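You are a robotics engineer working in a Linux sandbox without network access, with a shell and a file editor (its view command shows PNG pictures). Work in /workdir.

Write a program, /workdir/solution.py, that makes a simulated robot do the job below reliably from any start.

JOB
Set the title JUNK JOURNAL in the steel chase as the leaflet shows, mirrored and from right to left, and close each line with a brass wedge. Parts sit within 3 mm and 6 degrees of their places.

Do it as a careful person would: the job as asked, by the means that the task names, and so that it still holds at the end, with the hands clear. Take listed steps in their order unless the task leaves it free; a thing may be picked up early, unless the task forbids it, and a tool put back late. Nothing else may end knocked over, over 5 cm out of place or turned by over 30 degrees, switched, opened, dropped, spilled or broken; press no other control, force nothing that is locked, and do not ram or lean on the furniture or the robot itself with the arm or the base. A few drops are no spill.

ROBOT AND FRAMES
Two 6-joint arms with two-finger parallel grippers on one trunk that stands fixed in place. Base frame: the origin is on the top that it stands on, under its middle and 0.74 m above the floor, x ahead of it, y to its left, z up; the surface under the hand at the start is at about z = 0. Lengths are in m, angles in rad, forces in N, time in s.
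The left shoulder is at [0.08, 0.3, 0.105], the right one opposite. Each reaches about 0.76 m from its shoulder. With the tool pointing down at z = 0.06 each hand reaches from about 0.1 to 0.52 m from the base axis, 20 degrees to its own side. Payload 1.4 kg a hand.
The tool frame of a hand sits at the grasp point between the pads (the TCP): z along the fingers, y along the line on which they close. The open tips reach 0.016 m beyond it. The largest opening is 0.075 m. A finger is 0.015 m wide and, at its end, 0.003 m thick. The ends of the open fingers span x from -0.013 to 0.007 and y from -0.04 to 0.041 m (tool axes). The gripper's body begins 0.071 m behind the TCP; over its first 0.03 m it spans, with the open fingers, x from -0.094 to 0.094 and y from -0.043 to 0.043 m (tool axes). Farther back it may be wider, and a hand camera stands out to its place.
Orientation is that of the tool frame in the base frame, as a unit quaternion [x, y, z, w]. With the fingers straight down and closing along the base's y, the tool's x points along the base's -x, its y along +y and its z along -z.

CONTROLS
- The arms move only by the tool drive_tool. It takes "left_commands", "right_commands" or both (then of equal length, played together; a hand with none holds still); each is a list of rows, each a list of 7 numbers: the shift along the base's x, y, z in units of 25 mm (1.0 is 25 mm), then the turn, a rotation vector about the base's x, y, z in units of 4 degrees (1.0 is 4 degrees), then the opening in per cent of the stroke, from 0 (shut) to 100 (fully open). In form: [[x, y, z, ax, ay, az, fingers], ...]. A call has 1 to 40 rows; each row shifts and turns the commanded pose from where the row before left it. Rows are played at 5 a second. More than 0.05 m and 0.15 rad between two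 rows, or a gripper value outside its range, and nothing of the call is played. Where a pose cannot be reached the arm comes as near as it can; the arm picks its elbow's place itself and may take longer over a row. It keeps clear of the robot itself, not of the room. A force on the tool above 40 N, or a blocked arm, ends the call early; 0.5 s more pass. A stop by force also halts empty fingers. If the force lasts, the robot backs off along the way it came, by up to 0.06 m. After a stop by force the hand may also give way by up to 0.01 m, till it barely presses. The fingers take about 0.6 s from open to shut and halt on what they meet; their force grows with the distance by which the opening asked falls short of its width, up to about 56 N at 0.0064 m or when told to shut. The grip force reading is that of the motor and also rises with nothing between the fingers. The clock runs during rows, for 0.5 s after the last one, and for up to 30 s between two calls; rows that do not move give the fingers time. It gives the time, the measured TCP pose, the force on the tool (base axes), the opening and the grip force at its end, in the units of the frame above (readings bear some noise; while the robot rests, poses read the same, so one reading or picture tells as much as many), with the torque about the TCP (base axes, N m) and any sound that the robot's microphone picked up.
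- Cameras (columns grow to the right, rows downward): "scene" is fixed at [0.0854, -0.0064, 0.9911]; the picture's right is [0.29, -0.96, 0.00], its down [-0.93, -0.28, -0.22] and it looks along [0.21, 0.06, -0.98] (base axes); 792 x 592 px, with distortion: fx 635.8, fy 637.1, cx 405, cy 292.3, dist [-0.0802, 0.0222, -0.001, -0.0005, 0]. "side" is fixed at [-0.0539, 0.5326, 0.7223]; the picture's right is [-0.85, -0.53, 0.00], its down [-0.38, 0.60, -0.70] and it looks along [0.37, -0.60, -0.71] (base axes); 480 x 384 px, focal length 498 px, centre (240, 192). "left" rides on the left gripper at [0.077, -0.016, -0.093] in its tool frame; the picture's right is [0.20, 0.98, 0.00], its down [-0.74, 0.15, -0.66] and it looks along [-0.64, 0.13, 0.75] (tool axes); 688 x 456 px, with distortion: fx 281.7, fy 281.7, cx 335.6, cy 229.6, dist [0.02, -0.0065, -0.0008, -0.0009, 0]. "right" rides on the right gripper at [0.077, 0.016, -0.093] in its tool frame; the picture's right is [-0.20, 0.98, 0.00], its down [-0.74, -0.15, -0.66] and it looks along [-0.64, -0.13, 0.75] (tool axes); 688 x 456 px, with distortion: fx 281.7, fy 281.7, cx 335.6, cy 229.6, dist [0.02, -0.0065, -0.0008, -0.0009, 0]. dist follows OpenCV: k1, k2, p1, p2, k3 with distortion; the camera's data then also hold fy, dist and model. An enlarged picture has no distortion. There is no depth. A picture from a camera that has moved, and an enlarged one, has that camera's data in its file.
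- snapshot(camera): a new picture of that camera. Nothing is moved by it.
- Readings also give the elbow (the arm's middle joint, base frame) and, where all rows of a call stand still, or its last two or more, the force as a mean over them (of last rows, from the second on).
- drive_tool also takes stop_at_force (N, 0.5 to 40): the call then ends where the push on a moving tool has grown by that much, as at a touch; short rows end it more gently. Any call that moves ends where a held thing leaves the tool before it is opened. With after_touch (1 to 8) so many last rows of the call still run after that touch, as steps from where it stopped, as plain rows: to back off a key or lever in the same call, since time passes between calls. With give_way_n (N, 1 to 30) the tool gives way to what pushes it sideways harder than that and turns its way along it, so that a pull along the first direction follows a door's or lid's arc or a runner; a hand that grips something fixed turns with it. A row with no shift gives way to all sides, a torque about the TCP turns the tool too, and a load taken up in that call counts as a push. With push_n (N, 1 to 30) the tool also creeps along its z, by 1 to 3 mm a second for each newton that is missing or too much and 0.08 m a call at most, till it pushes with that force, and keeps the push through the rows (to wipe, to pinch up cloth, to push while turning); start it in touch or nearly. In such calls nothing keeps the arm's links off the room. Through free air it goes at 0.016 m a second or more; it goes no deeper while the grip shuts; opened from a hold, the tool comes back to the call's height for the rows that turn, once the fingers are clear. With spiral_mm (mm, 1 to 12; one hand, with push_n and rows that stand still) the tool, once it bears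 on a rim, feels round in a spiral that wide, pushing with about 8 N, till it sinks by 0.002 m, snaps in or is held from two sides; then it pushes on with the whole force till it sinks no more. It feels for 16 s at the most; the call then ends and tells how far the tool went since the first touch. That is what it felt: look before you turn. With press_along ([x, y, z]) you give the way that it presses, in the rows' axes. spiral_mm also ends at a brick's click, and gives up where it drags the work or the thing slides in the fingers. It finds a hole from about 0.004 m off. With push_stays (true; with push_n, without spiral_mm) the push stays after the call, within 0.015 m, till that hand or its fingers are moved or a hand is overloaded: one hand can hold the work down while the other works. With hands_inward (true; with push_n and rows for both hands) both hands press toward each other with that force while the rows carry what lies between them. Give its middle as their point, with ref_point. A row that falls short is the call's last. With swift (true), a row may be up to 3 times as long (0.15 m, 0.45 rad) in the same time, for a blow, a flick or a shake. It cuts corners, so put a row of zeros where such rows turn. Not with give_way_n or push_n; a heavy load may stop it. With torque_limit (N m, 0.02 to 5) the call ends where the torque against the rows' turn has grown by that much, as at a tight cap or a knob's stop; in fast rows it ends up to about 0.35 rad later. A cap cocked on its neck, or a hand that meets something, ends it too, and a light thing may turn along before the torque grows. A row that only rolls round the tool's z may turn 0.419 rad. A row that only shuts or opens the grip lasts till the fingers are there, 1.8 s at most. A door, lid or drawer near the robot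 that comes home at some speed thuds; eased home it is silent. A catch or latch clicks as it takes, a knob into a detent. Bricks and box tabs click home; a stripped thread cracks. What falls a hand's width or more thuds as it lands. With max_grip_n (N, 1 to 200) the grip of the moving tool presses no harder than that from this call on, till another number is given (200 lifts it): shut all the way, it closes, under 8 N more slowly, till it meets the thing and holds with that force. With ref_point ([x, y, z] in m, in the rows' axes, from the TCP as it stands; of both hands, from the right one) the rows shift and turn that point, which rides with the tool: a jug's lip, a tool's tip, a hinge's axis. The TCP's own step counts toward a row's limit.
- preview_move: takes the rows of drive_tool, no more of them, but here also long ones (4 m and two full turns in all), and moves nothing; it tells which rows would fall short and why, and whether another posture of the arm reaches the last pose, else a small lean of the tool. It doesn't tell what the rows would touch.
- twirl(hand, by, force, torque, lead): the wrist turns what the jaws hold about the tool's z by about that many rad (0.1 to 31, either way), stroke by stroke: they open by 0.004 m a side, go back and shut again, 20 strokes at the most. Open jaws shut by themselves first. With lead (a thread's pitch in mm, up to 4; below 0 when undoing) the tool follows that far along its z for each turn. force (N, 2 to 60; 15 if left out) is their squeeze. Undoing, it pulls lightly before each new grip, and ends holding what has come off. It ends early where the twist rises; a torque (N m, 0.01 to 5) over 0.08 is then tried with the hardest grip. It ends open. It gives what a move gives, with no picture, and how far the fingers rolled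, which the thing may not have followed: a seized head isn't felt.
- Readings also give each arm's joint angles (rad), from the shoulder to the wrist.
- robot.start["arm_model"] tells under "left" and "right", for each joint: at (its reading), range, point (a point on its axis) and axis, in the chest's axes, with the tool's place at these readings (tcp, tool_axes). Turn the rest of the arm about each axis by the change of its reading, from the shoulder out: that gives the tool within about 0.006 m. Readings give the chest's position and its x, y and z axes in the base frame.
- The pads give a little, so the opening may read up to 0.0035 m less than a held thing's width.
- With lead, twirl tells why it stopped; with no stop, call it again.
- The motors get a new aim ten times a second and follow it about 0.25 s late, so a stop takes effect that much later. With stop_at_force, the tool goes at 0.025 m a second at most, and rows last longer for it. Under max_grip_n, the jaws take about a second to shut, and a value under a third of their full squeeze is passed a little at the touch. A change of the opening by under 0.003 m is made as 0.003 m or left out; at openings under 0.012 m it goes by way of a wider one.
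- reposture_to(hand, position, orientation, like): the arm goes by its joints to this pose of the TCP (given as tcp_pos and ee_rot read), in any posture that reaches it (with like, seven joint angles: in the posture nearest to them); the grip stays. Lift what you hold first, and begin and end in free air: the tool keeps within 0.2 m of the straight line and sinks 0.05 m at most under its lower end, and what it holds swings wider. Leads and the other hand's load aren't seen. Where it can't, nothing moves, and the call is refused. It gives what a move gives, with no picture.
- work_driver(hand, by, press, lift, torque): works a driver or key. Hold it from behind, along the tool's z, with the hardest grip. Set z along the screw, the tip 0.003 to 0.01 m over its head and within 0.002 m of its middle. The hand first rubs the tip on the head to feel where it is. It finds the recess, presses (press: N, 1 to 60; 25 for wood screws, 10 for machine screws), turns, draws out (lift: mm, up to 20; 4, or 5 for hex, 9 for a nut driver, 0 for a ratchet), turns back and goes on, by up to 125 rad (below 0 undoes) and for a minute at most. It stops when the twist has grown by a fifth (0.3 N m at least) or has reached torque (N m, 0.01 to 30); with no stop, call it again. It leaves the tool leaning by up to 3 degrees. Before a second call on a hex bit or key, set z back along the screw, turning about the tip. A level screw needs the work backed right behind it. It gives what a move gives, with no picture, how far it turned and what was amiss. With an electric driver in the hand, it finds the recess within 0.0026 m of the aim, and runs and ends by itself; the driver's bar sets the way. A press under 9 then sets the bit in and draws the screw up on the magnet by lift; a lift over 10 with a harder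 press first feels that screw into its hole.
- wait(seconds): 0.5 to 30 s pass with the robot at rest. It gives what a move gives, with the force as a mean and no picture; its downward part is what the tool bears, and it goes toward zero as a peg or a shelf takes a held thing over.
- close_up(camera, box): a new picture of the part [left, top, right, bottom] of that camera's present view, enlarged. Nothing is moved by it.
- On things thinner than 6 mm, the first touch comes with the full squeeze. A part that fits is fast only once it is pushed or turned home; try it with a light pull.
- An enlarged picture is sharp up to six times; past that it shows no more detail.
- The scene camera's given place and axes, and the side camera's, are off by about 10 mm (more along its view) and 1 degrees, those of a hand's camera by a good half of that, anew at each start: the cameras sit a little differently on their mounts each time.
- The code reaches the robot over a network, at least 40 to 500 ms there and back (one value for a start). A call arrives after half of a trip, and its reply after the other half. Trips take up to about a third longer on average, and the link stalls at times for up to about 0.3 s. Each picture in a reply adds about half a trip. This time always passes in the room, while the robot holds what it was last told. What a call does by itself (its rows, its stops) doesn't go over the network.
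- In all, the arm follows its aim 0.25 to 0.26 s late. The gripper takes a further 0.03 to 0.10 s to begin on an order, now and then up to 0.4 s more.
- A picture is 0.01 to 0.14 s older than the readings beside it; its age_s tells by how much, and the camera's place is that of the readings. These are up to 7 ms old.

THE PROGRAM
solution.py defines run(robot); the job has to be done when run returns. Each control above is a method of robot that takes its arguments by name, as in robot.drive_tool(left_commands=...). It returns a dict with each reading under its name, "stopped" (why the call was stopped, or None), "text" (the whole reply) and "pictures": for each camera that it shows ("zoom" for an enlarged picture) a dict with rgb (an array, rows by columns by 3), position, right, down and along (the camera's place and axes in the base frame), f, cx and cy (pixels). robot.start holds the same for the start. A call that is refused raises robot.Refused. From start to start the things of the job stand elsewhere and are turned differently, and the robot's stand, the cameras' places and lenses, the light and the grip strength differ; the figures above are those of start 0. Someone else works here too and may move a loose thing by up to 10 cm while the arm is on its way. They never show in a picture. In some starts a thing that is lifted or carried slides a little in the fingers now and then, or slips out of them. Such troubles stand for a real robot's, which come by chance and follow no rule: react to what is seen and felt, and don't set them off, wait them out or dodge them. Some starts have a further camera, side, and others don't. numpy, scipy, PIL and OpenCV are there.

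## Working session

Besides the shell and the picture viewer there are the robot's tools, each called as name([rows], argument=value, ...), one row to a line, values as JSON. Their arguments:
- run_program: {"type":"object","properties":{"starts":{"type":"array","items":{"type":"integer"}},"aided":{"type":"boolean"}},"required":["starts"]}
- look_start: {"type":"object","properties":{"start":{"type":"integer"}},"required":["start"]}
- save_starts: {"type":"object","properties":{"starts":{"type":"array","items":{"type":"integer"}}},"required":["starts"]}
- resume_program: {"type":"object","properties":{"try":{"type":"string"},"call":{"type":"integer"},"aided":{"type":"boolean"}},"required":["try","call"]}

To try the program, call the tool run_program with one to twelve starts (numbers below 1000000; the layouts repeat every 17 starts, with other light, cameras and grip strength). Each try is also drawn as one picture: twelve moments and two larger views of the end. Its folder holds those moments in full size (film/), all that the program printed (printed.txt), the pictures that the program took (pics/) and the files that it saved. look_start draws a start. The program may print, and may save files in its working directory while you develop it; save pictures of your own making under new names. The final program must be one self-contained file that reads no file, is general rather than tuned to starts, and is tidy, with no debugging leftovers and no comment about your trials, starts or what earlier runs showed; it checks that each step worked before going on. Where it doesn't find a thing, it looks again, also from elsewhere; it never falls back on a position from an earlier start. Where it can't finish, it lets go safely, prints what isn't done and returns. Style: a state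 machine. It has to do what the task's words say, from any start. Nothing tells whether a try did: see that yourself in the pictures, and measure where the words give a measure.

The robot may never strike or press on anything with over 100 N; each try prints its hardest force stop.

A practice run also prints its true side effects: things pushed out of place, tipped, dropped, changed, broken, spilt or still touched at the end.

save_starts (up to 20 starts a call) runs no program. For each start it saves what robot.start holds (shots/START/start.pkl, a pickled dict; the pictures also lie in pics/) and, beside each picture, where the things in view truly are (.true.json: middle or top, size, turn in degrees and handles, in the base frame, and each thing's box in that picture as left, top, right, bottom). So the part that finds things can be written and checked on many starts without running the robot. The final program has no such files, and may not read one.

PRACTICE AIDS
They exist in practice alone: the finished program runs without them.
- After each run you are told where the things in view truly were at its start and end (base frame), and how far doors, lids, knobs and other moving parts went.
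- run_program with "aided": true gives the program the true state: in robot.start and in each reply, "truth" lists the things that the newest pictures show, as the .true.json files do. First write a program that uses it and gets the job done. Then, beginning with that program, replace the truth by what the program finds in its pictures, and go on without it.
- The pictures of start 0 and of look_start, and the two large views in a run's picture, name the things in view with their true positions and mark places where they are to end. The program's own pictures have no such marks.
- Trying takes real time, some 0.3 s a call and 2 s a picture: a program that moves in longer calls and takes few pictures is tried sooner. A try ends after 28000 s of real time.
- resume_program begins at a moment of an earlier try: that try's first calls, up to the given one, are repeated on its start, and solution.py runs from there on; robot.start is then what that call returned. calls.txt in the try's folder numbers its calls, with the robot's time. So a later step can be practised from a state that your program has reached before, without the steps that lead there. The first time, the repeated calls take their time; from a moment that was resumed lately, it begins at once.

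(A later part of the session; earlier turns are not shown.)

```bash
cd /workdir; cat src/70_job.py
```

```text
# ---------------------------------------------------------------- the job

PARKS = (1.5, 1.05, 1.9, 0.2)
PATIENCE = 14
UNSLIPPED = [0.07 * MM, 0.3 * MM, 0.07 * MM, 0.1 * DEG, 0.2 * DEG, 0.1 * DEG]
SLIPPED = [3 * MM, 0.1 * MM, 5 * MM, 0.1 * DEG, 30 * DEG, 0.1 * DEG]


class Setback(Exception):
    """A step didn't work; the state machine goes on with the state that is named."""

    def __init__(self, reason, state):
        super().__init__(reason)
        self.state = state


class Typesetter:
    """The state machine. Each state is a method that returns the next state."""

    def __init__(self, robot):
        self.robot = robot
        self.calibration = Calibration()
        self.arms = [Arm(robot, side, self.calibration) for side in SIDES]
        self.cameras = [Camera(robot, name) for name in ("scene", "side") if name in robot.start["pictures"]]
        self.planner = Planner(self.arms)
        self.bench = Bench()
        self.plan = None
        self.held, self.held_support = None, 0
        self.misfits = 0
        self.leads, self.examined, self.lost = [], [], []
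        self.hidden = set()
        self.setbacks = Counter()
        self.troubles = Setback, Interrupted, ValueError, cv2.error, robot.Refused

    def run(self):
        state = self.find_chase
        try:
            while state and self.setbacks[self.place] < PATIENCE:
                try:
                    state = state()
                except self.troubles as trouble:
                    print(f"{state.__name__}: {trouble}")
                    self.setbacks[self.place] += 1
                    self.planner.snags.append((self.arm, self.arm.tool))
                    state = trouble.state if isinstance(trouble, Setback) else self.recover
        finally:
            self.finish()

    @property
    def place(self):
        """The first place that is still empty."""
        return next(iter(self.bench.empty), None)

    @property
    def in_hand(self):
        """The held part's box, as a list that may be empty."""
        return [] if self.held is None else [(self.arm.tool @ self.held, self.plan.part.shape.size)]

    # Moves that several states share

    def nearest_arm(self, point):
        return min(self.arms, key=lambda arm: norm(arm.chain.points[0] - point))

    def travel(self, arm, T, opening=None):
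        """Lifts the hand clear and takes it to T, if need be by way of a pose in front of the shoulder."""
        planner = self.planner
        clear = planner.above(arm.tool)
        if clear[2, 3] > arm.tool[2, 3] + 10 * MM:
            outward = unit((clear[:3, 3] - arm.chain.points[0]) * [1, 1, 0])
            lifts = (pose(outward * shift * MM) @ clear for shift in (0, 10, -10, 25, -25, 45))
            arm.move(next(filter(arm.may_visit, lifts), clear))
        if not arm.may_follow(planner.route(arm, T)):
            arm.play(planner.route(arm, planner.stance(arm, 0)))
            if not arm.may_follow(planner.route(arm, T)):
                planner.snags.append((arm, T))
                raise Interrupted("the robot's body is in the way")
        arm.grip = opening or arm.grip
        arm.play(planner.route(arm, T))

    def park(self, arm, angle=PARKS[0]):
        T = self.planner.stance(arm, angle)
        if norm(arm.tool[:3, 3] - T[:3, 3]) > 0.04:
            self.travel(arm, T)

    def hover(self, T, opening=None):
        """Takes the working hand over T. After a setback it checks where the arm comes to rest."""
        self.travel(self.arm, self.planner.above(T), opening)
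        if self.setbacks[self.place]:
            self.arm.trim()

    def take_turn(self, arm):
        """Gives the room over the table to one arm."""
        for other in self.arms:
            if other is not arm:
                self.park(other)
        self.arm = arm

    def overviews(self):
        """Yields the fixed cameras again and again, with the arms in one posture after another."""
        for angle in PARKS:
            for arm in self.arms:
                self.park(arm, angle)
            yield from self.cameras

    def tour(self, arm, point, count):
        """Takes the open hand to viewpoints all round a point, and yields at each."""
        self.take_turn(arm)
        viewpoints = self.planner.viewpoints(arm, point, count)
        ways = [norm(arm.solve(T) - arm.joints) for T in viewpoints]
        for T in viewpoints[::-1] if ways and ways[-1] < ways[0] else viewpoints:
            try:
                self.travel(arm, T)
            except Interrupted:
                continue
            if arm.grip < FULL_OPENING:
                arm.set_grip(FULL_OPENING)
            yield

    def steer(self, *aims):
        """Glides the held part through poses in the chase's frame. Returns the pose that it is seen in."""
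        bench = self.bench
        self.arm.settle(*(bench.chase @ aim @ inv(self.held) for aim in aims), is_free=aims[-1][2, 3] > RIM)
        view, match = self.look_at_held()
        if match.support < 0.5 * self.held_support and match.seen > 0.3:
            raise Setback("the part has shifted in the fingers", self.recover)
        if not bench.fit_chase(view, self.in_hand):
            raise Setback("the chase isn't where it was seen", self.recover)
        bench.anchor(view, self.in_hand)
        return inv(bench.chase) @ self.arm.tool @ self.held

    def aim(self, shift, z):
        """A pose for the held part, shifted along the line from its place.

        A part that meets the rim creeps away from the shoulder, so the aim is a little on the near side."""
        inward = unit(carry(inv(self.bench.chase @ self.place.T), self.arm.chain.points[0]))
        return self.place.T @ pose([shift, 0.4 * MM * inward[1], z - FLOOR])

    def let_go(self):
        """Opens the fingers and lifts them off. Returns the part's pose."""
        arm = self.arm
        T, self.held = arm.tool @ self.held, None
        arm.set_grip(arm.opening + 9 * MM)
        arm.move(raised(arm.tool, 25 * MM), stride=5 * MM)
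        return T

    # Looks that several states share

    def sight_chase(self):
        """Finds the chase with the working hand's camera and learns from it."""
        arm, bench = self.arm, self.bench
        bench.move_chase(self.calibration.chase)
        view = arm.look(blockers=bench.boxes() + self.in_hand)
        spread = np.array([10 * MM] * 3 + [3 * DEG] * 3) / (4 if arm.is_calibrated else 1)
        match = find_chase_near(view, bench.chase, spread)
        if merit_of(match) < LIKELY:
            return False
        bench.move_chase(match.T)
        if self.in_hand:
            bench.anchor(view, self.in_hand)
        seen = inv(arm.camera) @ bench.chase
        if not arm.learn_from_chase(bench.chase):
            self.calibration.put_chase(bench.chase, 10 * MM)
        bench.move_chase(arm.camera @ seen)
        return True

    def sight_part(self, part, radius=6 * MM, least=0.5):
        """Finds a loose part near where it is expected. Returns the view and the match."""
        view = self.arm.look(part.centre, 28 * MM + 0.8 * radius)
        match = self.bench.fit_loose(view, part, radius)
        if merit_of(match) < least:
            self.doubt(part)
            raise Setback(f"{part.kind} isn't where it was seen", self.survey)
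        part.T = match.T
        return view, match

    def doubt(self, part):
        """Forgets a part; only a hand's camera may tell what lies there."""
        self.bench.loose.remove(part)
        self.lost.append(part.centre)

    def look_at_held(self):
        """A close-up of the held part, and its fit there if it sits in the fingers as it did."""
        tool = self.arm.tool
        view = self.arm.look(centre_of(tool @ self.held), 50 * MM, self.bench.obstacles())
        return view, refine(view, HeldShape(self.plan.part.shape, self.held), tool, UNSLIPPED)

    def measure_slip(self):
        """Between the pads the part lies in shadow, so a slip counts only if the picture is plain."""
        (view, match), tool = self.look_at_held(), self.arm.tool
        if match.support < 0.55:
            guesses = [(match.shape, tool @ pose(Z * depth * MM, Y * turn * DEG))
                       for turn in range(-45, 46, 5) for depth in (0, 6)]
            across = pose(tool[:3, 3] - view.eye) @ view.T
            found = search(view, guesses, 8 * MM, across)[:6]
            slips = [refine(view, shape, T, SLIPPED, tool) for _, shape, T in found]
            slips = [slip for slip in slips if is_pinched(inv(slip.T @ self.held) @ tool, slip.shape.shape)
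                     and slip.support > match.support + 0.2]
            match = max([match, *slips], key=partial(evidence, view))
        self.held, self.held_support = inv(tool) @ match.T @ self.held, match.support

    def align(self, camera):
        """Corrects a fixed camera's pose by where it sees the chase, of which an arm may hide half."""
        bench = self.bench
        view = camera.look(bench.chase[:3, 3], 0.16, bench.boxes())
        match = locate(view, turns_of(CHASE, bench.chase, range(-4, 5, 2)), 60 * MM, [0.02] * 6)
        if merit_of(match) > max(0.45, camera.merit - 0.1):
            camera.T, camera.merit = bench.chase @ inv(match.T) @ camera.T, merit_of(match)

    def search_with(self, camera, earlier):
        """Names the things that a fixed camera sees. Those that it can't be sure of become leads."""
        bench, is_first = self.bench, not earlier and not self.bench.seated
        for point in blobs_in(camera.look(), bench.chase[:3, 3], 0.5, bench.chase)[:30]:
            if not bench.missing or bench.explains(point) or is_near(point, bench.clutter):
                continue
            part = next((part for part in earlier if is_near(point, [part.centre])), None)
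            if not (part or bench.is_on_chase(point) or is_near(point, self.lost, 25 * MM)):
                match = identify(camera.look(point), point)
                trusts_wedge = is_first and point[0] < Planner.FAR_EDGE
                if match and (match.shape.kind != WEDGE or trusts_wedge and match.support > 0.82):
                    part = Part(match.shape.kind, upright(match.T))
            if part is None:
                self.add_lead(point)
            elif not (bench.explains(part.centre) or bench.double_of(part)):
                bench.loose.append(part)
        for part in [part for part in bench.loose if part.kind in bench.surplus and bench.missing]:
            self.doubt(part)
            self.add_lead(part.centre)

    def add_lead(self, point):
        if not is_near(point, self.leads + self.examined, 20 * MM):
            self.leads.append(point)

    def spot(self, lead):
        """The unknown thing that the hand's camera sees at a lead. Others that it sees become leads."""
        bench, view = self.bench, self.arm.look()
        for T, size in bench.boxes():
            view.mask(carry(T, corners_of(size)))
        blobs = [blob + bench.is_on_chase(blob) * (view.eye - blob) * FLOOR / (view.eye - blob)[2]
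                 for blob in blobs_in(view, lead, 0.17, bench.chase)]
        blobs = [blob for blob in blobs if not bench.explains(blob)]
        point = next((blob for blob in blobs if is_near(blob, [lead], 30 * MM)), None)
        for blob in blobs[:3]:
            if blob is point:
                self.examined.append(point)
            else:
                self.add_lead(blob)
        return point

    # States that find things

    def find_chase(self):
        guesses = [(CHASE, pose([0.38, -0.1, 0], Z * yaw * DEG)) for yaw in range(0, 360, 4)]
        matches = []
        for camera in self.overviews():
            matches.append(locate(camera.look(), guesses, 0.45, [0.02] * 5 + [0.1], tries=4, grain=3 * MM))
            if merit_of(matches[-1]) > SURE:
                break
        match = max(matches, key=merit_of)
        if merit_of(match) < 0.35:
            raise Setback("the chase isn't seen", self.find_chase)
        self.calibration.put_chase(match.T, 25 * MM)
        self.arm = self.nearest_arm(match.T[:3, 3])
        return self.calibrate

    def calibrate(self):
        arm, sightings = self.arm, []
        for _ in self.tour(arm, self.calibration.chase[:3, 3], 5):
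            arm.knows_fingers = arm.knows_fingers or arm.find_fingers()
            sightings.append(self.sight_chase())
        if sightings and not any(sightings):
            raise Setback("the hand's camera doesn't see the chase", self.find_chase)
        arm.is_calibrated = True
        return self.choose if self.bench.loose or self.leads else self.survey

    def survey(self):
        """Looks for the loose parts with the fixed cameras, and notes where to look for the rest."""
        bench = self.bench
        bench.move_chase(self.calibration.chase)
        earlier, bench.loose = bench.loose, []
        self.leads, self.examined = [], []
        for camera in self.overviews():
            self.align(camera)
            self.search_with(camera, earlier)
            self.leads = [lead for lead in self.leads if not bench.explains(lead)]
            is_promising = self.lost and is_near(self.lost[-1], self.leads, 0.12)
            if not bench.missing or is_promising and camera is self.cameras[-1]:
                break
        bench.loose += [part for part in earlier if part.kind in bench.missing
                        and not (bench.explains(part.centre) or bench.double_of(part))]
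        if not (bench.missing or earlier or bench.seated):
            bench.clutter = list(self.leads)
        sweep = [bench.chase[:3, 3] * Y + [x, y, 0] for x in (0.2, 0.42) for y in (0, -0.22, 0.22)]
        for point in self.lost[-1:] + sweep:
            self.add_lead(np.r_[point[:2], BODY / 2])
        return self.choose

    def examine(self):
        """Looks closely and from all sides at what lies at the next lead."""
        bench, arm, lead = self.bench, self.arm, self.leads.pop(0)
        self.examined.append(lead)
        views, reading, sightings = [], [], []
        for count, _ in enumerate(self.tour(arm, lead, 4)):
            if bench.is_on_chase(lead):
                self.sight_chase()
            point = centre_of(reading[-1].T) if reading else self.spot(lead)
            if point is not None:
                sightings += [] if reading else [point]
                views.append(arm.look(point, 40 * MM, bench.obstacles()))
                reading = read_part(views, point, bench.missing, bench.ceiling_at(lead), reading)
            if not reading:
                views = []
            if shows_letter(views, reading) or count and not reading:
                break
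        part = bench.part_of(reading)
        if part:
            tries = 1 if tilt_of(part.T) > 8 * DEG else 2
            is_stuck = bench.is_on_chase(part.centre) and self.setbacks[self.place] > tries
            bench.note(bench.stand_in(part.centre) if is_stuck else part)
        elif sightings and bench.is_on_chase(sightings[0]):
            bench.note(bench.stand_in(np.mean(sightings, axis=0)))
        return self.choose

    def inspect(self):
        """Looks at the seated parts from several sides, and takes back those that don't sit well."""
        bench = self.bench
        seated = list(bench.seated)
        unknown = [place for place in bench.empty
                   if place in self.hidden or place is self.place and place.kind in bench.missing]
        if not seated and not unknown:
            return self.survey if bench.missing else self.choose
        middle, poses, views = self.calibration.chase[:3, 3], {place: [] for place in seated + unknown}, 0
        for _ in self.tour(self.nearest_arm(middle), middle, 4):
            if self.sight_chase():
                view = self.arm.look(carry(bench.chase, Z * RIM), 85 * MM)
                views += bench.fit_chase(view)
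                for place in poses:
                    T = bench.fit_seated(view, place)
                    poses[place] += [] if T is None else [six_of(T)]
        if not views:
            raise Setback("the hand's camera doesn't see the chase", self.find_chase)
        for place, found in poses.items():
            if len(found) >= (2 if place in unknown else 1):
                bench.seated[place] = nudge(np.median(found, axis=0))
                if not place.fits(bench.seated[place]):
                    bench.unseat(place)
            elif place in seated:
                self.hidden.add(place)
                self.lost.append(centre_of(bench.chase @ bench.seated.pop(place)))
        state = self.survey if bench.missing else self.choose
        if any(place not in bench.seated for place in seated):
            raise Setback("a part doesn't sit in its place", state)
        return state

    # States that move parts

    def choose(self):
        bench, place = self.bench, self.place
        if place is None:
            return None
        bench.move_chase(self.calibration.chase)
        if not bench.missing or len(self.examined) >= 30:
            self.leads, self.examined = [], []
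        if self.leads and not bench.strays:
            likely = self.lost[-3:] or [bench.chase[:3, 3]]
            self.leads.sort(key=lambda lead: norm(lead - likely, axis=1).min())
            self.arm = self.nearest_arm(self.leads[0])
            return self.examine if self.arm.is_calibrated else self.calibrate
        parts, is_due = self.next_parts()
        plans = [plan for part in parts
                 for plan in self.planner.plans(part, bench.chase @ place.T, bench.obstacles(part),
                                                bench.free_spots(part), is_due)]
        if not plans:
            for part in parts:
                self.doubt(part)
            self.planner.snags.clear()
            self.setbacks[place] += 3
            raise Setback(f"no {place.kind} is in reach", self.survey)
        self.plan = plan = min(plans, key=COST)
        plan.part.T, self.misfits = plan.start, 0
        self.take_turn(plan.arm)
        if not plan.arm.is_calibrated:
            return self.calibrate
        barred = [T for T in (plan.start @ plan.hold, plan.goal @ plan.hold)
                  if not plan.arm.may_visit(self.planner.above(T), T)]
        self.planner.snags += [(plan.arm, T) for T in barred]
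        return self.choose if barred else self.fish if plan.part.is_vague else self.approach

    def next_parts(self):
        """What to take, and whether it may be set at once. Parts that are in the way come first."""
        bench, place = self.bench, self.place
        right = [part for part in bench.loose if part.kind == place.kind]
        standing = [part for part in right
                    if not part.is_vague and any(bench.is_in_slot(T, place) for T in part.twins)]
        if standing:
            return standing, True
        if place in self.hidden and bench.strays:
            return bench.strays, False
        for later in PLACES[PLACES.index(place):]:
            if right and later.line is place.line and later in bench.seated:
                bench.unseat(later)
        return bench.strays or right, len(bench.strays) < 2 and all(part in right for part in bench.strays)

    def approach(self):
        """Looks at the part from over it, and makes sure that it is what it was taken for."""
        arm, plan, part = self.arm, self.plan, self.plan.part
        self.hover(part.T @ plan.hold, plan.opening)
        if self.bench.is_on_chase(part.centre):
            self.sight_chase()
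        view, match = self.sight_part(part, 32 * MM, SURE if part.kind == WEDGE else LIKELY)
        if tilt_of(part.T) < 5 * DEG and not self.bench.is_on_chase(part.centre):
            rival = identify(view, part.centre)
            is_better = rival and rank_of(rival) > rank_of(match) + 0.08
            if is_better and not part.is_like(Part(rival.shape.kind, rival.T)):
                part.kind, part.T = rival.shape.kind, rival.T
                raise Setback("a part was misread", self.survey)
            seen = inv(arm.camera) @ part.T
            arm.learn_from_table(part.T)
            part.T = arm.camera @ seen
        if arm.solve(part.T @ plan.hold) is None:
            raise Setback(f"{part.kind} needs another grasp", self.choose)
        return self.grasp

    def grasp(self):
        arm, plan, part = self.arm, self.plan, self.plan.part
        gate = pose(part.up * (GRASP_DEPTH + 8 * MM)) @ part.T @ plan.hold
        arm.move(gate)
        if plan.opening < plan.width + 15 * MM:
            arm.settle(gate)
            self.sight_part(part)
        for slack in (1, 1, 1.3, 2):
            arm.settle(part.T @ plan.hold)
            self.sight_part(part)
            if is_within((part.T @ plan.hold - arm.tool)[:3, 3] / slack, 1.6, 1.6, 2.2):
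                break
        else:
            self.doubt(part)
            raise Setback(f"the fingers don't come down beside {part.kind}", self.survey)
        error = six_of(inv(arm.tool) @ part.T @ plan.hold)
        self.held, self.held_support = nudge(error * [1, 0, 1, 0, 1, 0]) @ inv(plan.hold), 0
        self.bench.loose.remove(part)
        arm.set_grip(0)
        if not -4.5 * MM < arm.opening - plan.width < 2.5 * MM:
            self.lost.append(centre_of(self.let_go()))
            raise Setback(f"the fingers didn't close on {part.kind}", self.survey)
        if plan.is_final and self.bench.is_in_slot(part.T, self.place):
            return self.slide_home
        return self.carry if plan.is_final else self.set_down

    def fish(self):
        """Closes the fingers on whatever lies askew in the chase, so that it can be put on the table."""
        arm, plan, part = self.arm, self.plan, self.plan.part
        self.hover(part.T @ plan.hold, plan.opening)
        self.sight_chase()
        self.doubt(part)
        arm.move(raised(part.T @ plan.hold, 25 * MM))
        arm.settle(part.T @ plan.hold, is_free=False)
        arm.set_grip(0)
        if arm.opening < 8 * MM:
            raise Setback("the fingers didn't close on what lies in the chase", self.inspect)
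        self.held = inv(plan.hold)
        return self.set_down

    def carry(self):
        goal = self.calibration.chase @ pose(X * ASIDE) @ self.place.T
        self.hover(goal @ inv(self.held))
        if not self.sight_chase():
            raise Setback("the chase isn't seen", self.recover)
        self.measure_slip()
        return self.line_up

    def line_up(self):
        shape, aim = self.plan.part.shape, self.aim(self.place.entry, RIM + 3.5 * MM)
        way = [self.aim(ASIDE, FLOOR + BODY + 8 * MM), self.aim(ASIDE, RIM + 6 * MM)]
        for slack in (1, 1, 1, 1.3, 1.3, 1.6):
            if not self.planner.can_set(self.arm, shape, self.bench.chase @ aim, inv(self.held)):
                raise Setback("the part has slipped too far to be set", self.put_aside)
            error = six_of(inv(aim) @ self.steer(*way, aim))
            if is_within(error / slack, 1.4, 0.7, 3.5, 2.5, 2.5, 1.5):
                return self.lower
            if error[2] > 7 * MM:
                break
            way = []
        raise Setback("the part doesn't come in line with the slot", self.recover)

    def lower(self):
        place = self.place
        seen = self.steer(self.aim(place.entry, FLOOR + 2 * MM), self.aim(place.push, FLOOR + MM),
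                          self.aim(place.push, FLOOR - MM))
        if seen[2, 3] > FLOOR + 5 * MM:
            raise Setback("the part doesn't enter the slot", self.recover)
        return self.release if place.fits(seen) else self.slide_home

    def slide_home(self):
        place = self.place
        for slack in (1, 1.4, 1.8):
            depth = 1.8 * MM * slack
            seen = self.steer(self.aim(place.push, FLOOR + MM), self.aim(place.push, FLOOR - depth))
            if place.fits(seen, slack):
                return self.release
        raise Setback("the part doesn't go home", self.recover)

    def release(self):
        bench, place = self.bench, self.place
        bench.seated[place] = place.T
        centre = centre_of(self.let_go())
        view = self.arm.look(centre, 65 * MM)
        if not bench.fit_chase(view):
            return self.inspect
        bench.anchor(view, but=place)
        seen = bench.fit_seated(view, place)
        if seen is None or not place.fits(seen):
            return self.inspect
        bench.seated[place] = seen
        self.planner.snags.clear()
        self.lost.clear()
        return self.choose if bench.empty else self.inspect

    def set_down(self):
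        """Puts the held part on the table. One that may have tipped over there is examined anew."""
        arm, bench, plan = self.arm, self.bench, self.plan
        planned = plan.goal @ plan.hold
        self.hover(planned)
        if not plan.part.is_vague:
            self.measure_slip()
        T = plan.goal @ inv(self.held)
        if not self.planner.has_room(arm, T, bench.obstacles()):
            T = raised(planned, max(0, -lowest(planned @ self.held, corners_of(plan.part.shape.size))))
        arm.move(raised(T, 5 * MM))
        if (arm.tool - T)[2, 3] < 13 * MM:
            arm.settle(raised(T, -1.5 * MM), is_free=False)
        if (arm.tool - T)[2, 3] > 11 * MM:
            bench.clutter.append(plan.goal[:3, 3])
            raise Setback("something lies on the spot", self.put_aside)
        part = Part(plan.part.kind, self.let_go())
        state = self.inspect if self.misfits or bench.is_on_chase(plan.start[:3, 3]) else self.choose
        if plan.part.is_vague or max(tilt_of(plan.start), tilt_of(part.T)) > 8 * DEG:
            self.lost.append(part.centre)
            self.leads, self.examined = [part.centre], []
        else:
            bench.loose.append(part)
            self.sight_part(part, 8 * MM)
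        return state

    def recover(self):
        """Tries the chase again with a part that is still held, or notes where it was lost."""
        arm = self.arm
        if self.held is None:
            return self.inspect
        arm.set_grip(0)
        if arm.opening < 8 * MM:
            self.lost.append(centre_of(arm.tool @ self.held))
            self.held = None
            return self.inspect
        self.misfits += 1
        return self.carry if self.plan.is_final and self.misfits < 3 else self.put_aside

    def put_aside(self):
        """Finds a spot for the held part, from where it can be taken anew."""
        bench, plan = self.bench, self.plan
        picks, spots = [plan._replace(cost=0, hold=inv(self.held))], bench.free_spots(plan.part)
        detours = self.planner.detours(plan.part, picks, bench.chase @ self.place.T, bench.obstacles(), spots)
        put_back = plan._replace(cost=99, goal=plan.start, is_final=False)
        self.plan = min([put_back, *detours], key=COST)
        self.misfits += 1
        return self.set_down

    def finish(self):
        """Puts down what is still held, takes the hands clear, and tells what isn't done."""
        if self.held is not None:
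            with suppress(*self.troubles):
                self.put_aside()
                self.set_down()
        if self.held is not None:
            with suppress(*self.troubles):
                self.arm.move(raised(self.arm.tool, -(self.arm.tool @ self.held)[2, 3]), stop_at_force=6)
            with suppress(*self.troubles):
                self.let_go()
        for arm in self.arms:
            with suppress(*self.troubles):
                self.park(arm)
        left = [f"{place.kind} of {place.line.text}" for place in self.bench.empty]
        print("Not set: " + ", ".join(left) if left else "Both lines are set and wedged.")


def run(robot):
    Typesetter(robot).run()
```

```bash
cd /workdir; sed -n 1815,1975p runs/035_start182/log.txt | cut -c1-220; ls runs/035_start182 runs/035_start182/film | head -40
```

```text
2582.4    seat L [0.  0.2 0.1] 0.83/0.99
2582.4    pic 599 release C 0.96/0.33 O 0.98/0.24 call 1414
2582.4 == choose 12 left cpu 390 call 1414
2582.4 PLAN W left cost 0.4 final from [319.9 222.5  -6.3   2.2  -0.7  30.5] hold [  7.4   0.  -27.4   0.  -20.    0. ] open 41
2582.4 == approach 12 left cpu 390 call 1416
2585.1    move err [-0.8  0.6 -1.2  0.  -0.   0.2] F [ 0.3  1.2 -0.3]
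2593.9    settle err [-0.8 -0.  -0.5 -0.1  0.2  0. ] F [-0.6 -0.6 -0.2]
2593.9    pic 600 approach W 0.91/0.88 call 1422
2593.9 part [321.4 221.2  -0.6   0.5   0.8  30.9] hold err [-12.   -1.2 -45.9  -1.1  -1.2   1.6] TRUE wed [0.319, 0.223, 0.011] yaw -149.0 tilt 0
2593.9 == grasp 12 left cpu 391 call 1422
2596.9    move err [-0.5  1.1  0.4 -0.3 -0.1 -0.2] F [ 0.4 -0.1  0.1]
2602.1    settle err [-0.1  0.4  0.6 -0.  -0.2 -0.2] F [-0.3  0.3  0.2]
2602.1    pic 601 grasp W 0.89/1.00 call 1425
2602.1 part [321.2 219.8  -0.1  -0.1   1.8  30.5] hold err [-0.5  1.2  0.1 -0.4 -1.2 -0.5] TRUE wed [0.319, 0.223, 0.011] yaw -149.0 tilt 0
2604.2    grip 24.6 force 51.8
2604.2 == carry 12 left cpu 391 call 1426
2606.6    move err [-0.8  0.5 -0.2 -0.2  0.2  0.1] F [ 0.5  0.  -1.3]
2615.3    settle err [-0.4  1.2 -0.8  0.2  0.3 -0.1] F [-0.4  0.1 -1.4]
2615.3    pic 602 carry C 0.99/0.41 L 0.76/0.27 call 1432
2615.3 chase True [354.1  58.4   0.4   0.    0.2 -77.1] ekf [353.6  57.7 -77.3] off [ -1.5  11.2 -12.1   8.8 -16.   12.7]
2615.3 held [ 0.5 -0.4 -0.1  0.   1.3 -0. ] kept 0.91/0.60 best 0.91  open 24.6 TRUE wed [0.303, 0.134, 0.056] yaw 103.0 tilt 1
2615.3    pic 603 carry hW 0.91/0.60 call 1433
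2615.3 == line_up 12 left cpu 392 call 1433
2622.8    settle err [ 0.2  0.7 -0.6  0.2 -0.1  0. ] F [ 0.2  0.  -0.5]
2622.8 held [ 0.5 -0.4 -0.1  0.   1.3 -0. ] kept 0.91/0.60 TRUE wed [0.308, 0.127, 0.03] yaw 103.0 tilt 1
2622.8    pic 604 line_up C 0.99/0.25 hW 0.91/0.60 call 1435
2622.8 seating [-72.5 -29.   18.9  -0.    0.1   0.2] aim [-71.  -30.5  19.5]
2627.0    settle err [ 0.1 -0.8 -0.5  0.  -0.2 -0.3] F [ 0.4  0.7 -2.1]
2627.0 held [ 0.5 -0.4 -0.1  0.   1.3 -0. ] kept 0.89/0.59 TRUE wed [0.307, 0.124, 0.03] yaw 103.0 tilt 2
2627.0    pic 605 line_up C 0.93/0.30 O 0.92/0.29 call 1437
2627.0 seating [-69.5 -31.   18.9  -0.   -0.3   0.1] aim [-71.  -30.5  19.5]
2631.3    settle err [-0.9  0.3 -0.6 -0.   0.2 -0. ] F [-1.6  0.  -1.1]
2631.3 held [ 0.5 -0.4 -0.1  0.   1.3 -0. ] kept 0.96/0.61 TRUE wed [0.306, 0.125, 0.03] yaw 103.0 tilt 1
2631.3    pic 606 line_up C 0.98/0.28 hW 0.96/0.61 call 1439
2631.3 seating [-71.  -31.6  18.7   0.    0.2  -0.1] aim [-71.  -30.5  19.5]
2635.6    settle err [ 0.6 -0.4 -1.4  0.1  0.1  0.3] F [-0.2  0.2 -0.4]
2635.6 held [ 0.5 -0.4 -0.1  0.   1.3 -0. ] kept 0.82/0.59 TRUE wed [0.307, 0.125, 0.029] yaw 103.0 tilt 1
2635.6    pic 607 line_up C 0.97/0.29 O 0.88/0.28 call 1441
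2635.6 seating [-70.8 -29.9  18.2  -0.1   0.1  -0.2] aim [-71.  -30.5  19.5]
2635.6 == lower 12 left cpu 393 call 1441
2640.9    settle err [ 1.9 -1.8  8.5 -0.6 -0.8  0. ] F [-0.1  0.3  4.2]
2640.9 held [ 0.5 -0.4 -0.1  0.   1.3 -0. ] kept 0.94/0.59 TRUE wed [0.309, 0.125, 0.027] yaw 103.0 tilt 2
2640.9    pic 608 lower C 0.95/0.27 hW 0.94/0.59 call 1443
2640.9 seating [-69.7 -28.4  16.    0.6  -0.8   0.3] aim [-71.8 -30.5   7. ]
2640.9 PRINT lower: the part doesn't enter the slot
2640.9 == recover 12 left cpu 394 call 1443
2643.0    grip 24.6 force 52.0
2643.0 == carry 12 left cpu 394 call 1444
2645.0    move err [ 0.4  0.4 -0.9 -0.  -0.  -0. ] F [ 0.1 -0.2 -1.6]
2649.7    settle err [-0.5  0.1  0.   0.1 -0.1  0.1] F [-0.8 -0.6 -0.2]
2649.7    pic 609 carry C 0.99/0.43 K 0.78/0.71 call 1450
2649.7 chase True [353.5  57.9   0.7  -0.    0.1 -77.1] ekf [353.5  57.7 -77.3] off [ -1.4  11.4 -11.8   8.6 -16.   12.4]
2649.7 held [ 0.5 -0.4 -0.1  0.   1.4  0. ] kept 0.94/0.59 best 0.94  open 24.6 TRUE wed [0.305, 0.128, 0.056] yaw 103.0 tilt 2
2649.7    pic 610 carry hW 0.94/0.59 call 1451
2649.7 == line_up 12 left cpu 394 call 1451
2656.8    settle err [ 0.4  0.1  0.9 -0.4 -0.1 -0.3] F [ 0.  -0.2 -0.6]
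2656.8 held [ 0.5 -0.4 -0.1  0.   1.4  0. ] kept 0.93/0.59 TRUE wed [0.308, 0.126, 0.032] yaw 103.0 tilt 2
2656.8    pic 611 line_up C 0.97/0.30 hW 0.93/0.59 call 1453
2656.8 seating [-71.1 -29.6  20.7   0.4  -0.1   0.6] aim [-71.  -30.5  19.5]
2661.1    settle err [-0.9  0.5 -1.3  0.1  0.  -0.1] F [ 0.4  0.  -1.4]
2661.1 held [ 0.5 -0.4 -0.1  0.   1.4  0. ] kept 0.97/0.60 TRUE wed [0.306, 0.126, 0.029] yaw 103.0 tilt 1
2661.1    pic 612 line_up C 0.98/0.27 hW 0.97/0.60 call 1455
2661.1 seating [-71.1 -31.7  18.2   0.    0.    0.1] aim [-71.  -30.5  19.5]
2665.4    settle err [-0.3 -0.3 -0.8  0.1  0.  -0. ] F [-0.6 -0.8 -0.8]
2665.4 held [ 0.5 -0.4 -0.1  0.   1.4  0. ] kept 0.92/0.59 TRUE wed [0.307, 0.125, 0.03] yaw 103.0 tilt 1
2665.4    pic 613 line_up C 0.94/0.28 hW 0.92/0.59 call 1457
2665.4 seating [-71.1 -30.7  18.6  -0.2   0.   -0.1] aim [-71.  -30.5  19.5]
2665.4 == lower 12 left cpu 395 call 1457
2670.7    settle err [ 0.1 -1.1  1.1 -0.1 -0.3  0. ] F [-1.   0.3 -0.9]
2670.7 held [ 0.5 -0.4 -0.1  0.   1.4  0. ] kept 0.87/0.24 TRUE wed [0.307, 0.125, 0.02] yaw 103.0 tilt 2
2670.7    pic 614 lower O 0.91/0.27 U 0.87/0.30 call 1459
2670.7 seating [-69.6 -30.7   8.4   0.2  -0.4  -0. ] aim [-71.8 -30.5   7. ]
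2670.7 == release 12 left cpu 396 call 1459
2673.2    grip 33.6 force 0.1
2675.4    move err [ 1.2 -1.1  0.6 -0.1 -0.2  0.2] F [ 0.3 -0.2 -1.3]
2675.4    seat K [-2.7 -0.8 -0.2] 0.76/0.50
2675.4    seat J [-2.  -0.2 -1.7] 0.70/0.33
2675.4    seat O [-1.5  0.1 -1.2] 0.86/0.49
2675.4    seat U [-1.2  0.  -0.8] 0.76/0.58
2675.4    seat R [-0.7 -0.  -0.9] 0.81/0.62
2675.4    seat N [-0.5 -0.1 -0.6] 0.71/0.67
2675.4    seat A [-1.2 -0.2  1.2] 0.78/0.73
2675.4    seat L [-1.2  0.1 -0.1] 0.84/0.73
2675.4    seat W None 0.71/0.63
2675.4    pic 615 release C 0.97/0.32 O 0.86/0.49 call 1462
2675.4 == inspect None left cpu 396 call 1462
2677.8    move err [ 1.2 -0.2  0.8 -0.2 -0.1  0. ] F [ 0.2 -0.4 -1.8]
2683.8    grip 75.0 force 0.0
2683.8    pic 616 inspect C 0.99/0.56 call 1468
2683.8 chase True [353.3  57.6   0.6   0.   -0.2 -77.7] ekf [353.5  57.8 -77.3] off [ -1.9  11.8 -11.7   8.6 -16.1  12.6]
2683.8    seat J [ 0.3  0.5 -0.5] 0.90/0.75
2683.8    seat N [ 0.5 -0.1 -0.1] 0.82/0.90
2683.8    seat K [-0.8  0.6  0. ] 0.97/0.74
2683.8    seat W None 0.63/0.84
2683.8    seat J [0.4 0.6 0.2] 0.86/0.70
2683.8    seat O [0.7 0.9 1.2] 0.79/0.76
2683.8    seat U [ 0.9  0.8 -0.3] 0.74/0.76
2683.8    seat R [1.2 0.8 0.6] 0.81/0.77
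2683.8    seat N [1.5 0.9 0. ] 0.81/0.81
2683.8    seat U [0.6 0.  0.1] 0.79/0.80
2683.8    seat A [0.6 0.7 1.3] 0.82/0.88
2683.8    seat L [0.5 1.  0. ] 0.76/0.88
2683.8    seat W [-0.6  0.3 -0.4] 0.92/0.70
2688.8    pic 617 inspect C 0.83/0.58 J 0.90/0.75 N 0.82/0.90 call 1469
2688.8    pic 618 inspect C 1.00/0.51 call 1472
2688.8 chase True [353.4  59.1  -0.3  -0.5   0.  -77.3] ekf [353.5  58.  -77.3] off [ -1.   11.8 -11.8   8.3 -15.6  13.1]
2688.8    seat J [ 0.4  0.1 -0.5] 0.85/0.75
2688.8    seat N [ 0.6 -0.6 -0.1] 0.83/0.81
2688.8    seat K [-0.8  0.3 -0. ] 0.78/0.87
2688.8    seat W None 0.68/0.72
2688.8    seat J [0.4 0.1 0.7] 0.83/0.73
2688.8    seat O [ 0.6  0.4 -0.1] 0.73/0.86
2688.8    seat U [ 0.9  0.3 -0.8] 0.76/0.86
2688.8    seat R [ 1.3  0.3 -0.1] 0.77/0.86
2688.8    seat N [ 1.4  0.3 -0.1] 0.81/0.88
2688.8    seat U [ 0.8 -0.3  0.3] 0.81/0.79
2688.8    seat A [0.5 0.1 1. ] 0.80/0.83
2688.8    seat L [ 0.3  0.4 -0.2] 0.75/0.87
2688.8    seat W None 0.74/0.35
2696.1    pic 619 inspect C 0.94/0.50 J 0.85/0.75 N 0.83/0.81 call 1473
2696.1    pic 620 inspect C 0.95/0.57 call 1476
2696.1 chase True [353.1  57.9  -0.5  -0.6   0.2 -77.4] ekf [353.6  58.1 -77.3] off [ -0.7  11.4 -11.9   8.2 -15.   13.4]
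2696.1    seat J [ 0.8 -0.3 -0.1] 0.78/0.88
2696.1    seat N [ 0.9 -1.  -0.2] 0.84/0.78
2696.1    seat K [-0.4 -0.3  0.1] 0.94/0.77
2696.1    seat W None 0.42/0.66
2696.1    seat J [ 0.9 -0.3  0.3] 0.90/0.48
2696.1    seat O [1.1 0.1 0. ] 0.74/0.86
2696.1    seat U [ 1.3 -0.   0. ] 0.68/0.92
2696.1    seat R [ 1.6 -0.   0.3] 0.83/0.81
2696.1    seat N [ 1.9 -0.   0.1] 0.84/0.81
2696.1    seat U [ 1.  -0.8  1. ] 0.87/0.76
2696.1    seat A [ 1.  -0.2  1.3] 0.83/0.79
2696.1    seat L [ 0.9  0.  -0.4] 0.80/0.80
2696.1    seat W [-0.1 -0.4 -0.3] 0.91/0.58
2701.1    pic 621 inspect C 0.96/0.55 J 0.90/0.48 N 0.84/0.81 call 1477
2701.1    pic 622 inspect C 0.99/0.44 call 1480
2701.1 chase True [353.8  57.4  -1.6   0.3  -0.2 -77.4] ekf [353.6  57.9 -77.3] off [ -1.   11.4 -12.5   8.5 -15.6  13.8]
2701.1    seat J [ 0.7  0.5 -0.1] 0.97/0.74
2701.1    seat N [ 0.7 -0.3 -0.1] 0.74/0.91
2701.1    seat K [-0.7  0.6  0.2] 0.97/1.00
2701.1    seat W [-0.2 -0.1  0. ] 1.00/1.00
2701.1    seat J None 0.47/0.43
2701.1    seat O [1.4 0.6 0.6] 0.74/0.76
2701.1    seat U [1.2 0.5 0.3] 0.79/0.76
2701.1    seat R [1.5 0.6 0.8] 0.76/0.78
2701.1    seat N [1.6 0.5 0.1] 0.75/0.91
2701.1    seat U [0.8 0.1 0.4] 0.81/0.78
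2701.1    seat A [0.7 0.4 1.3] 0.75/0.89
2701.1    seat L [ 0.5  0.7 -0.1] 0.80/0.75
2701.1    seat W [-0.5 -0.1 -1.2] 0.82/0.57
2701.1    pic 623 inspect C 0.93/0.39 J 0.97/0.74 N 0.75/0.91 call 1481
2701.1 INSPECTED J[ 0.5  0.3 -0.3] N[ 0.6 -0.4 -0.1] K[-0.7  0.4  0.1] W[-0.2 -0.1  0. ] J[0.4 0.1 0.3] O[0.9 0.5 0.3] U[ 1.1  0.4 -0.1] R[1.4 0.4 0.5] N[1.5 0.4 0.1] U[ 0.8 -0.1  0.3] A[0.6 0.3 1.3] L[ 0.5  0.5 -0.2] W[
2701.1 == choose None left cpu 399 call 1481
2701.1 == finish None left cpu 399 call 1481
2708.7 PRINT Both lines are set and wedged.
runs/035_start182:
calls.txt
film
film.png
log.txt
ov
pics
printed.txt
solution.py

runs/035_start182/film:
00_0s.png
01_72s.png
02_173s.png
03_363s.png
04_685s.png
05_946s.png
06_1243s.png
07_1642s.png
08_1907s.png
09_2207s.png
10_2433s.png
11_2709s.png
```

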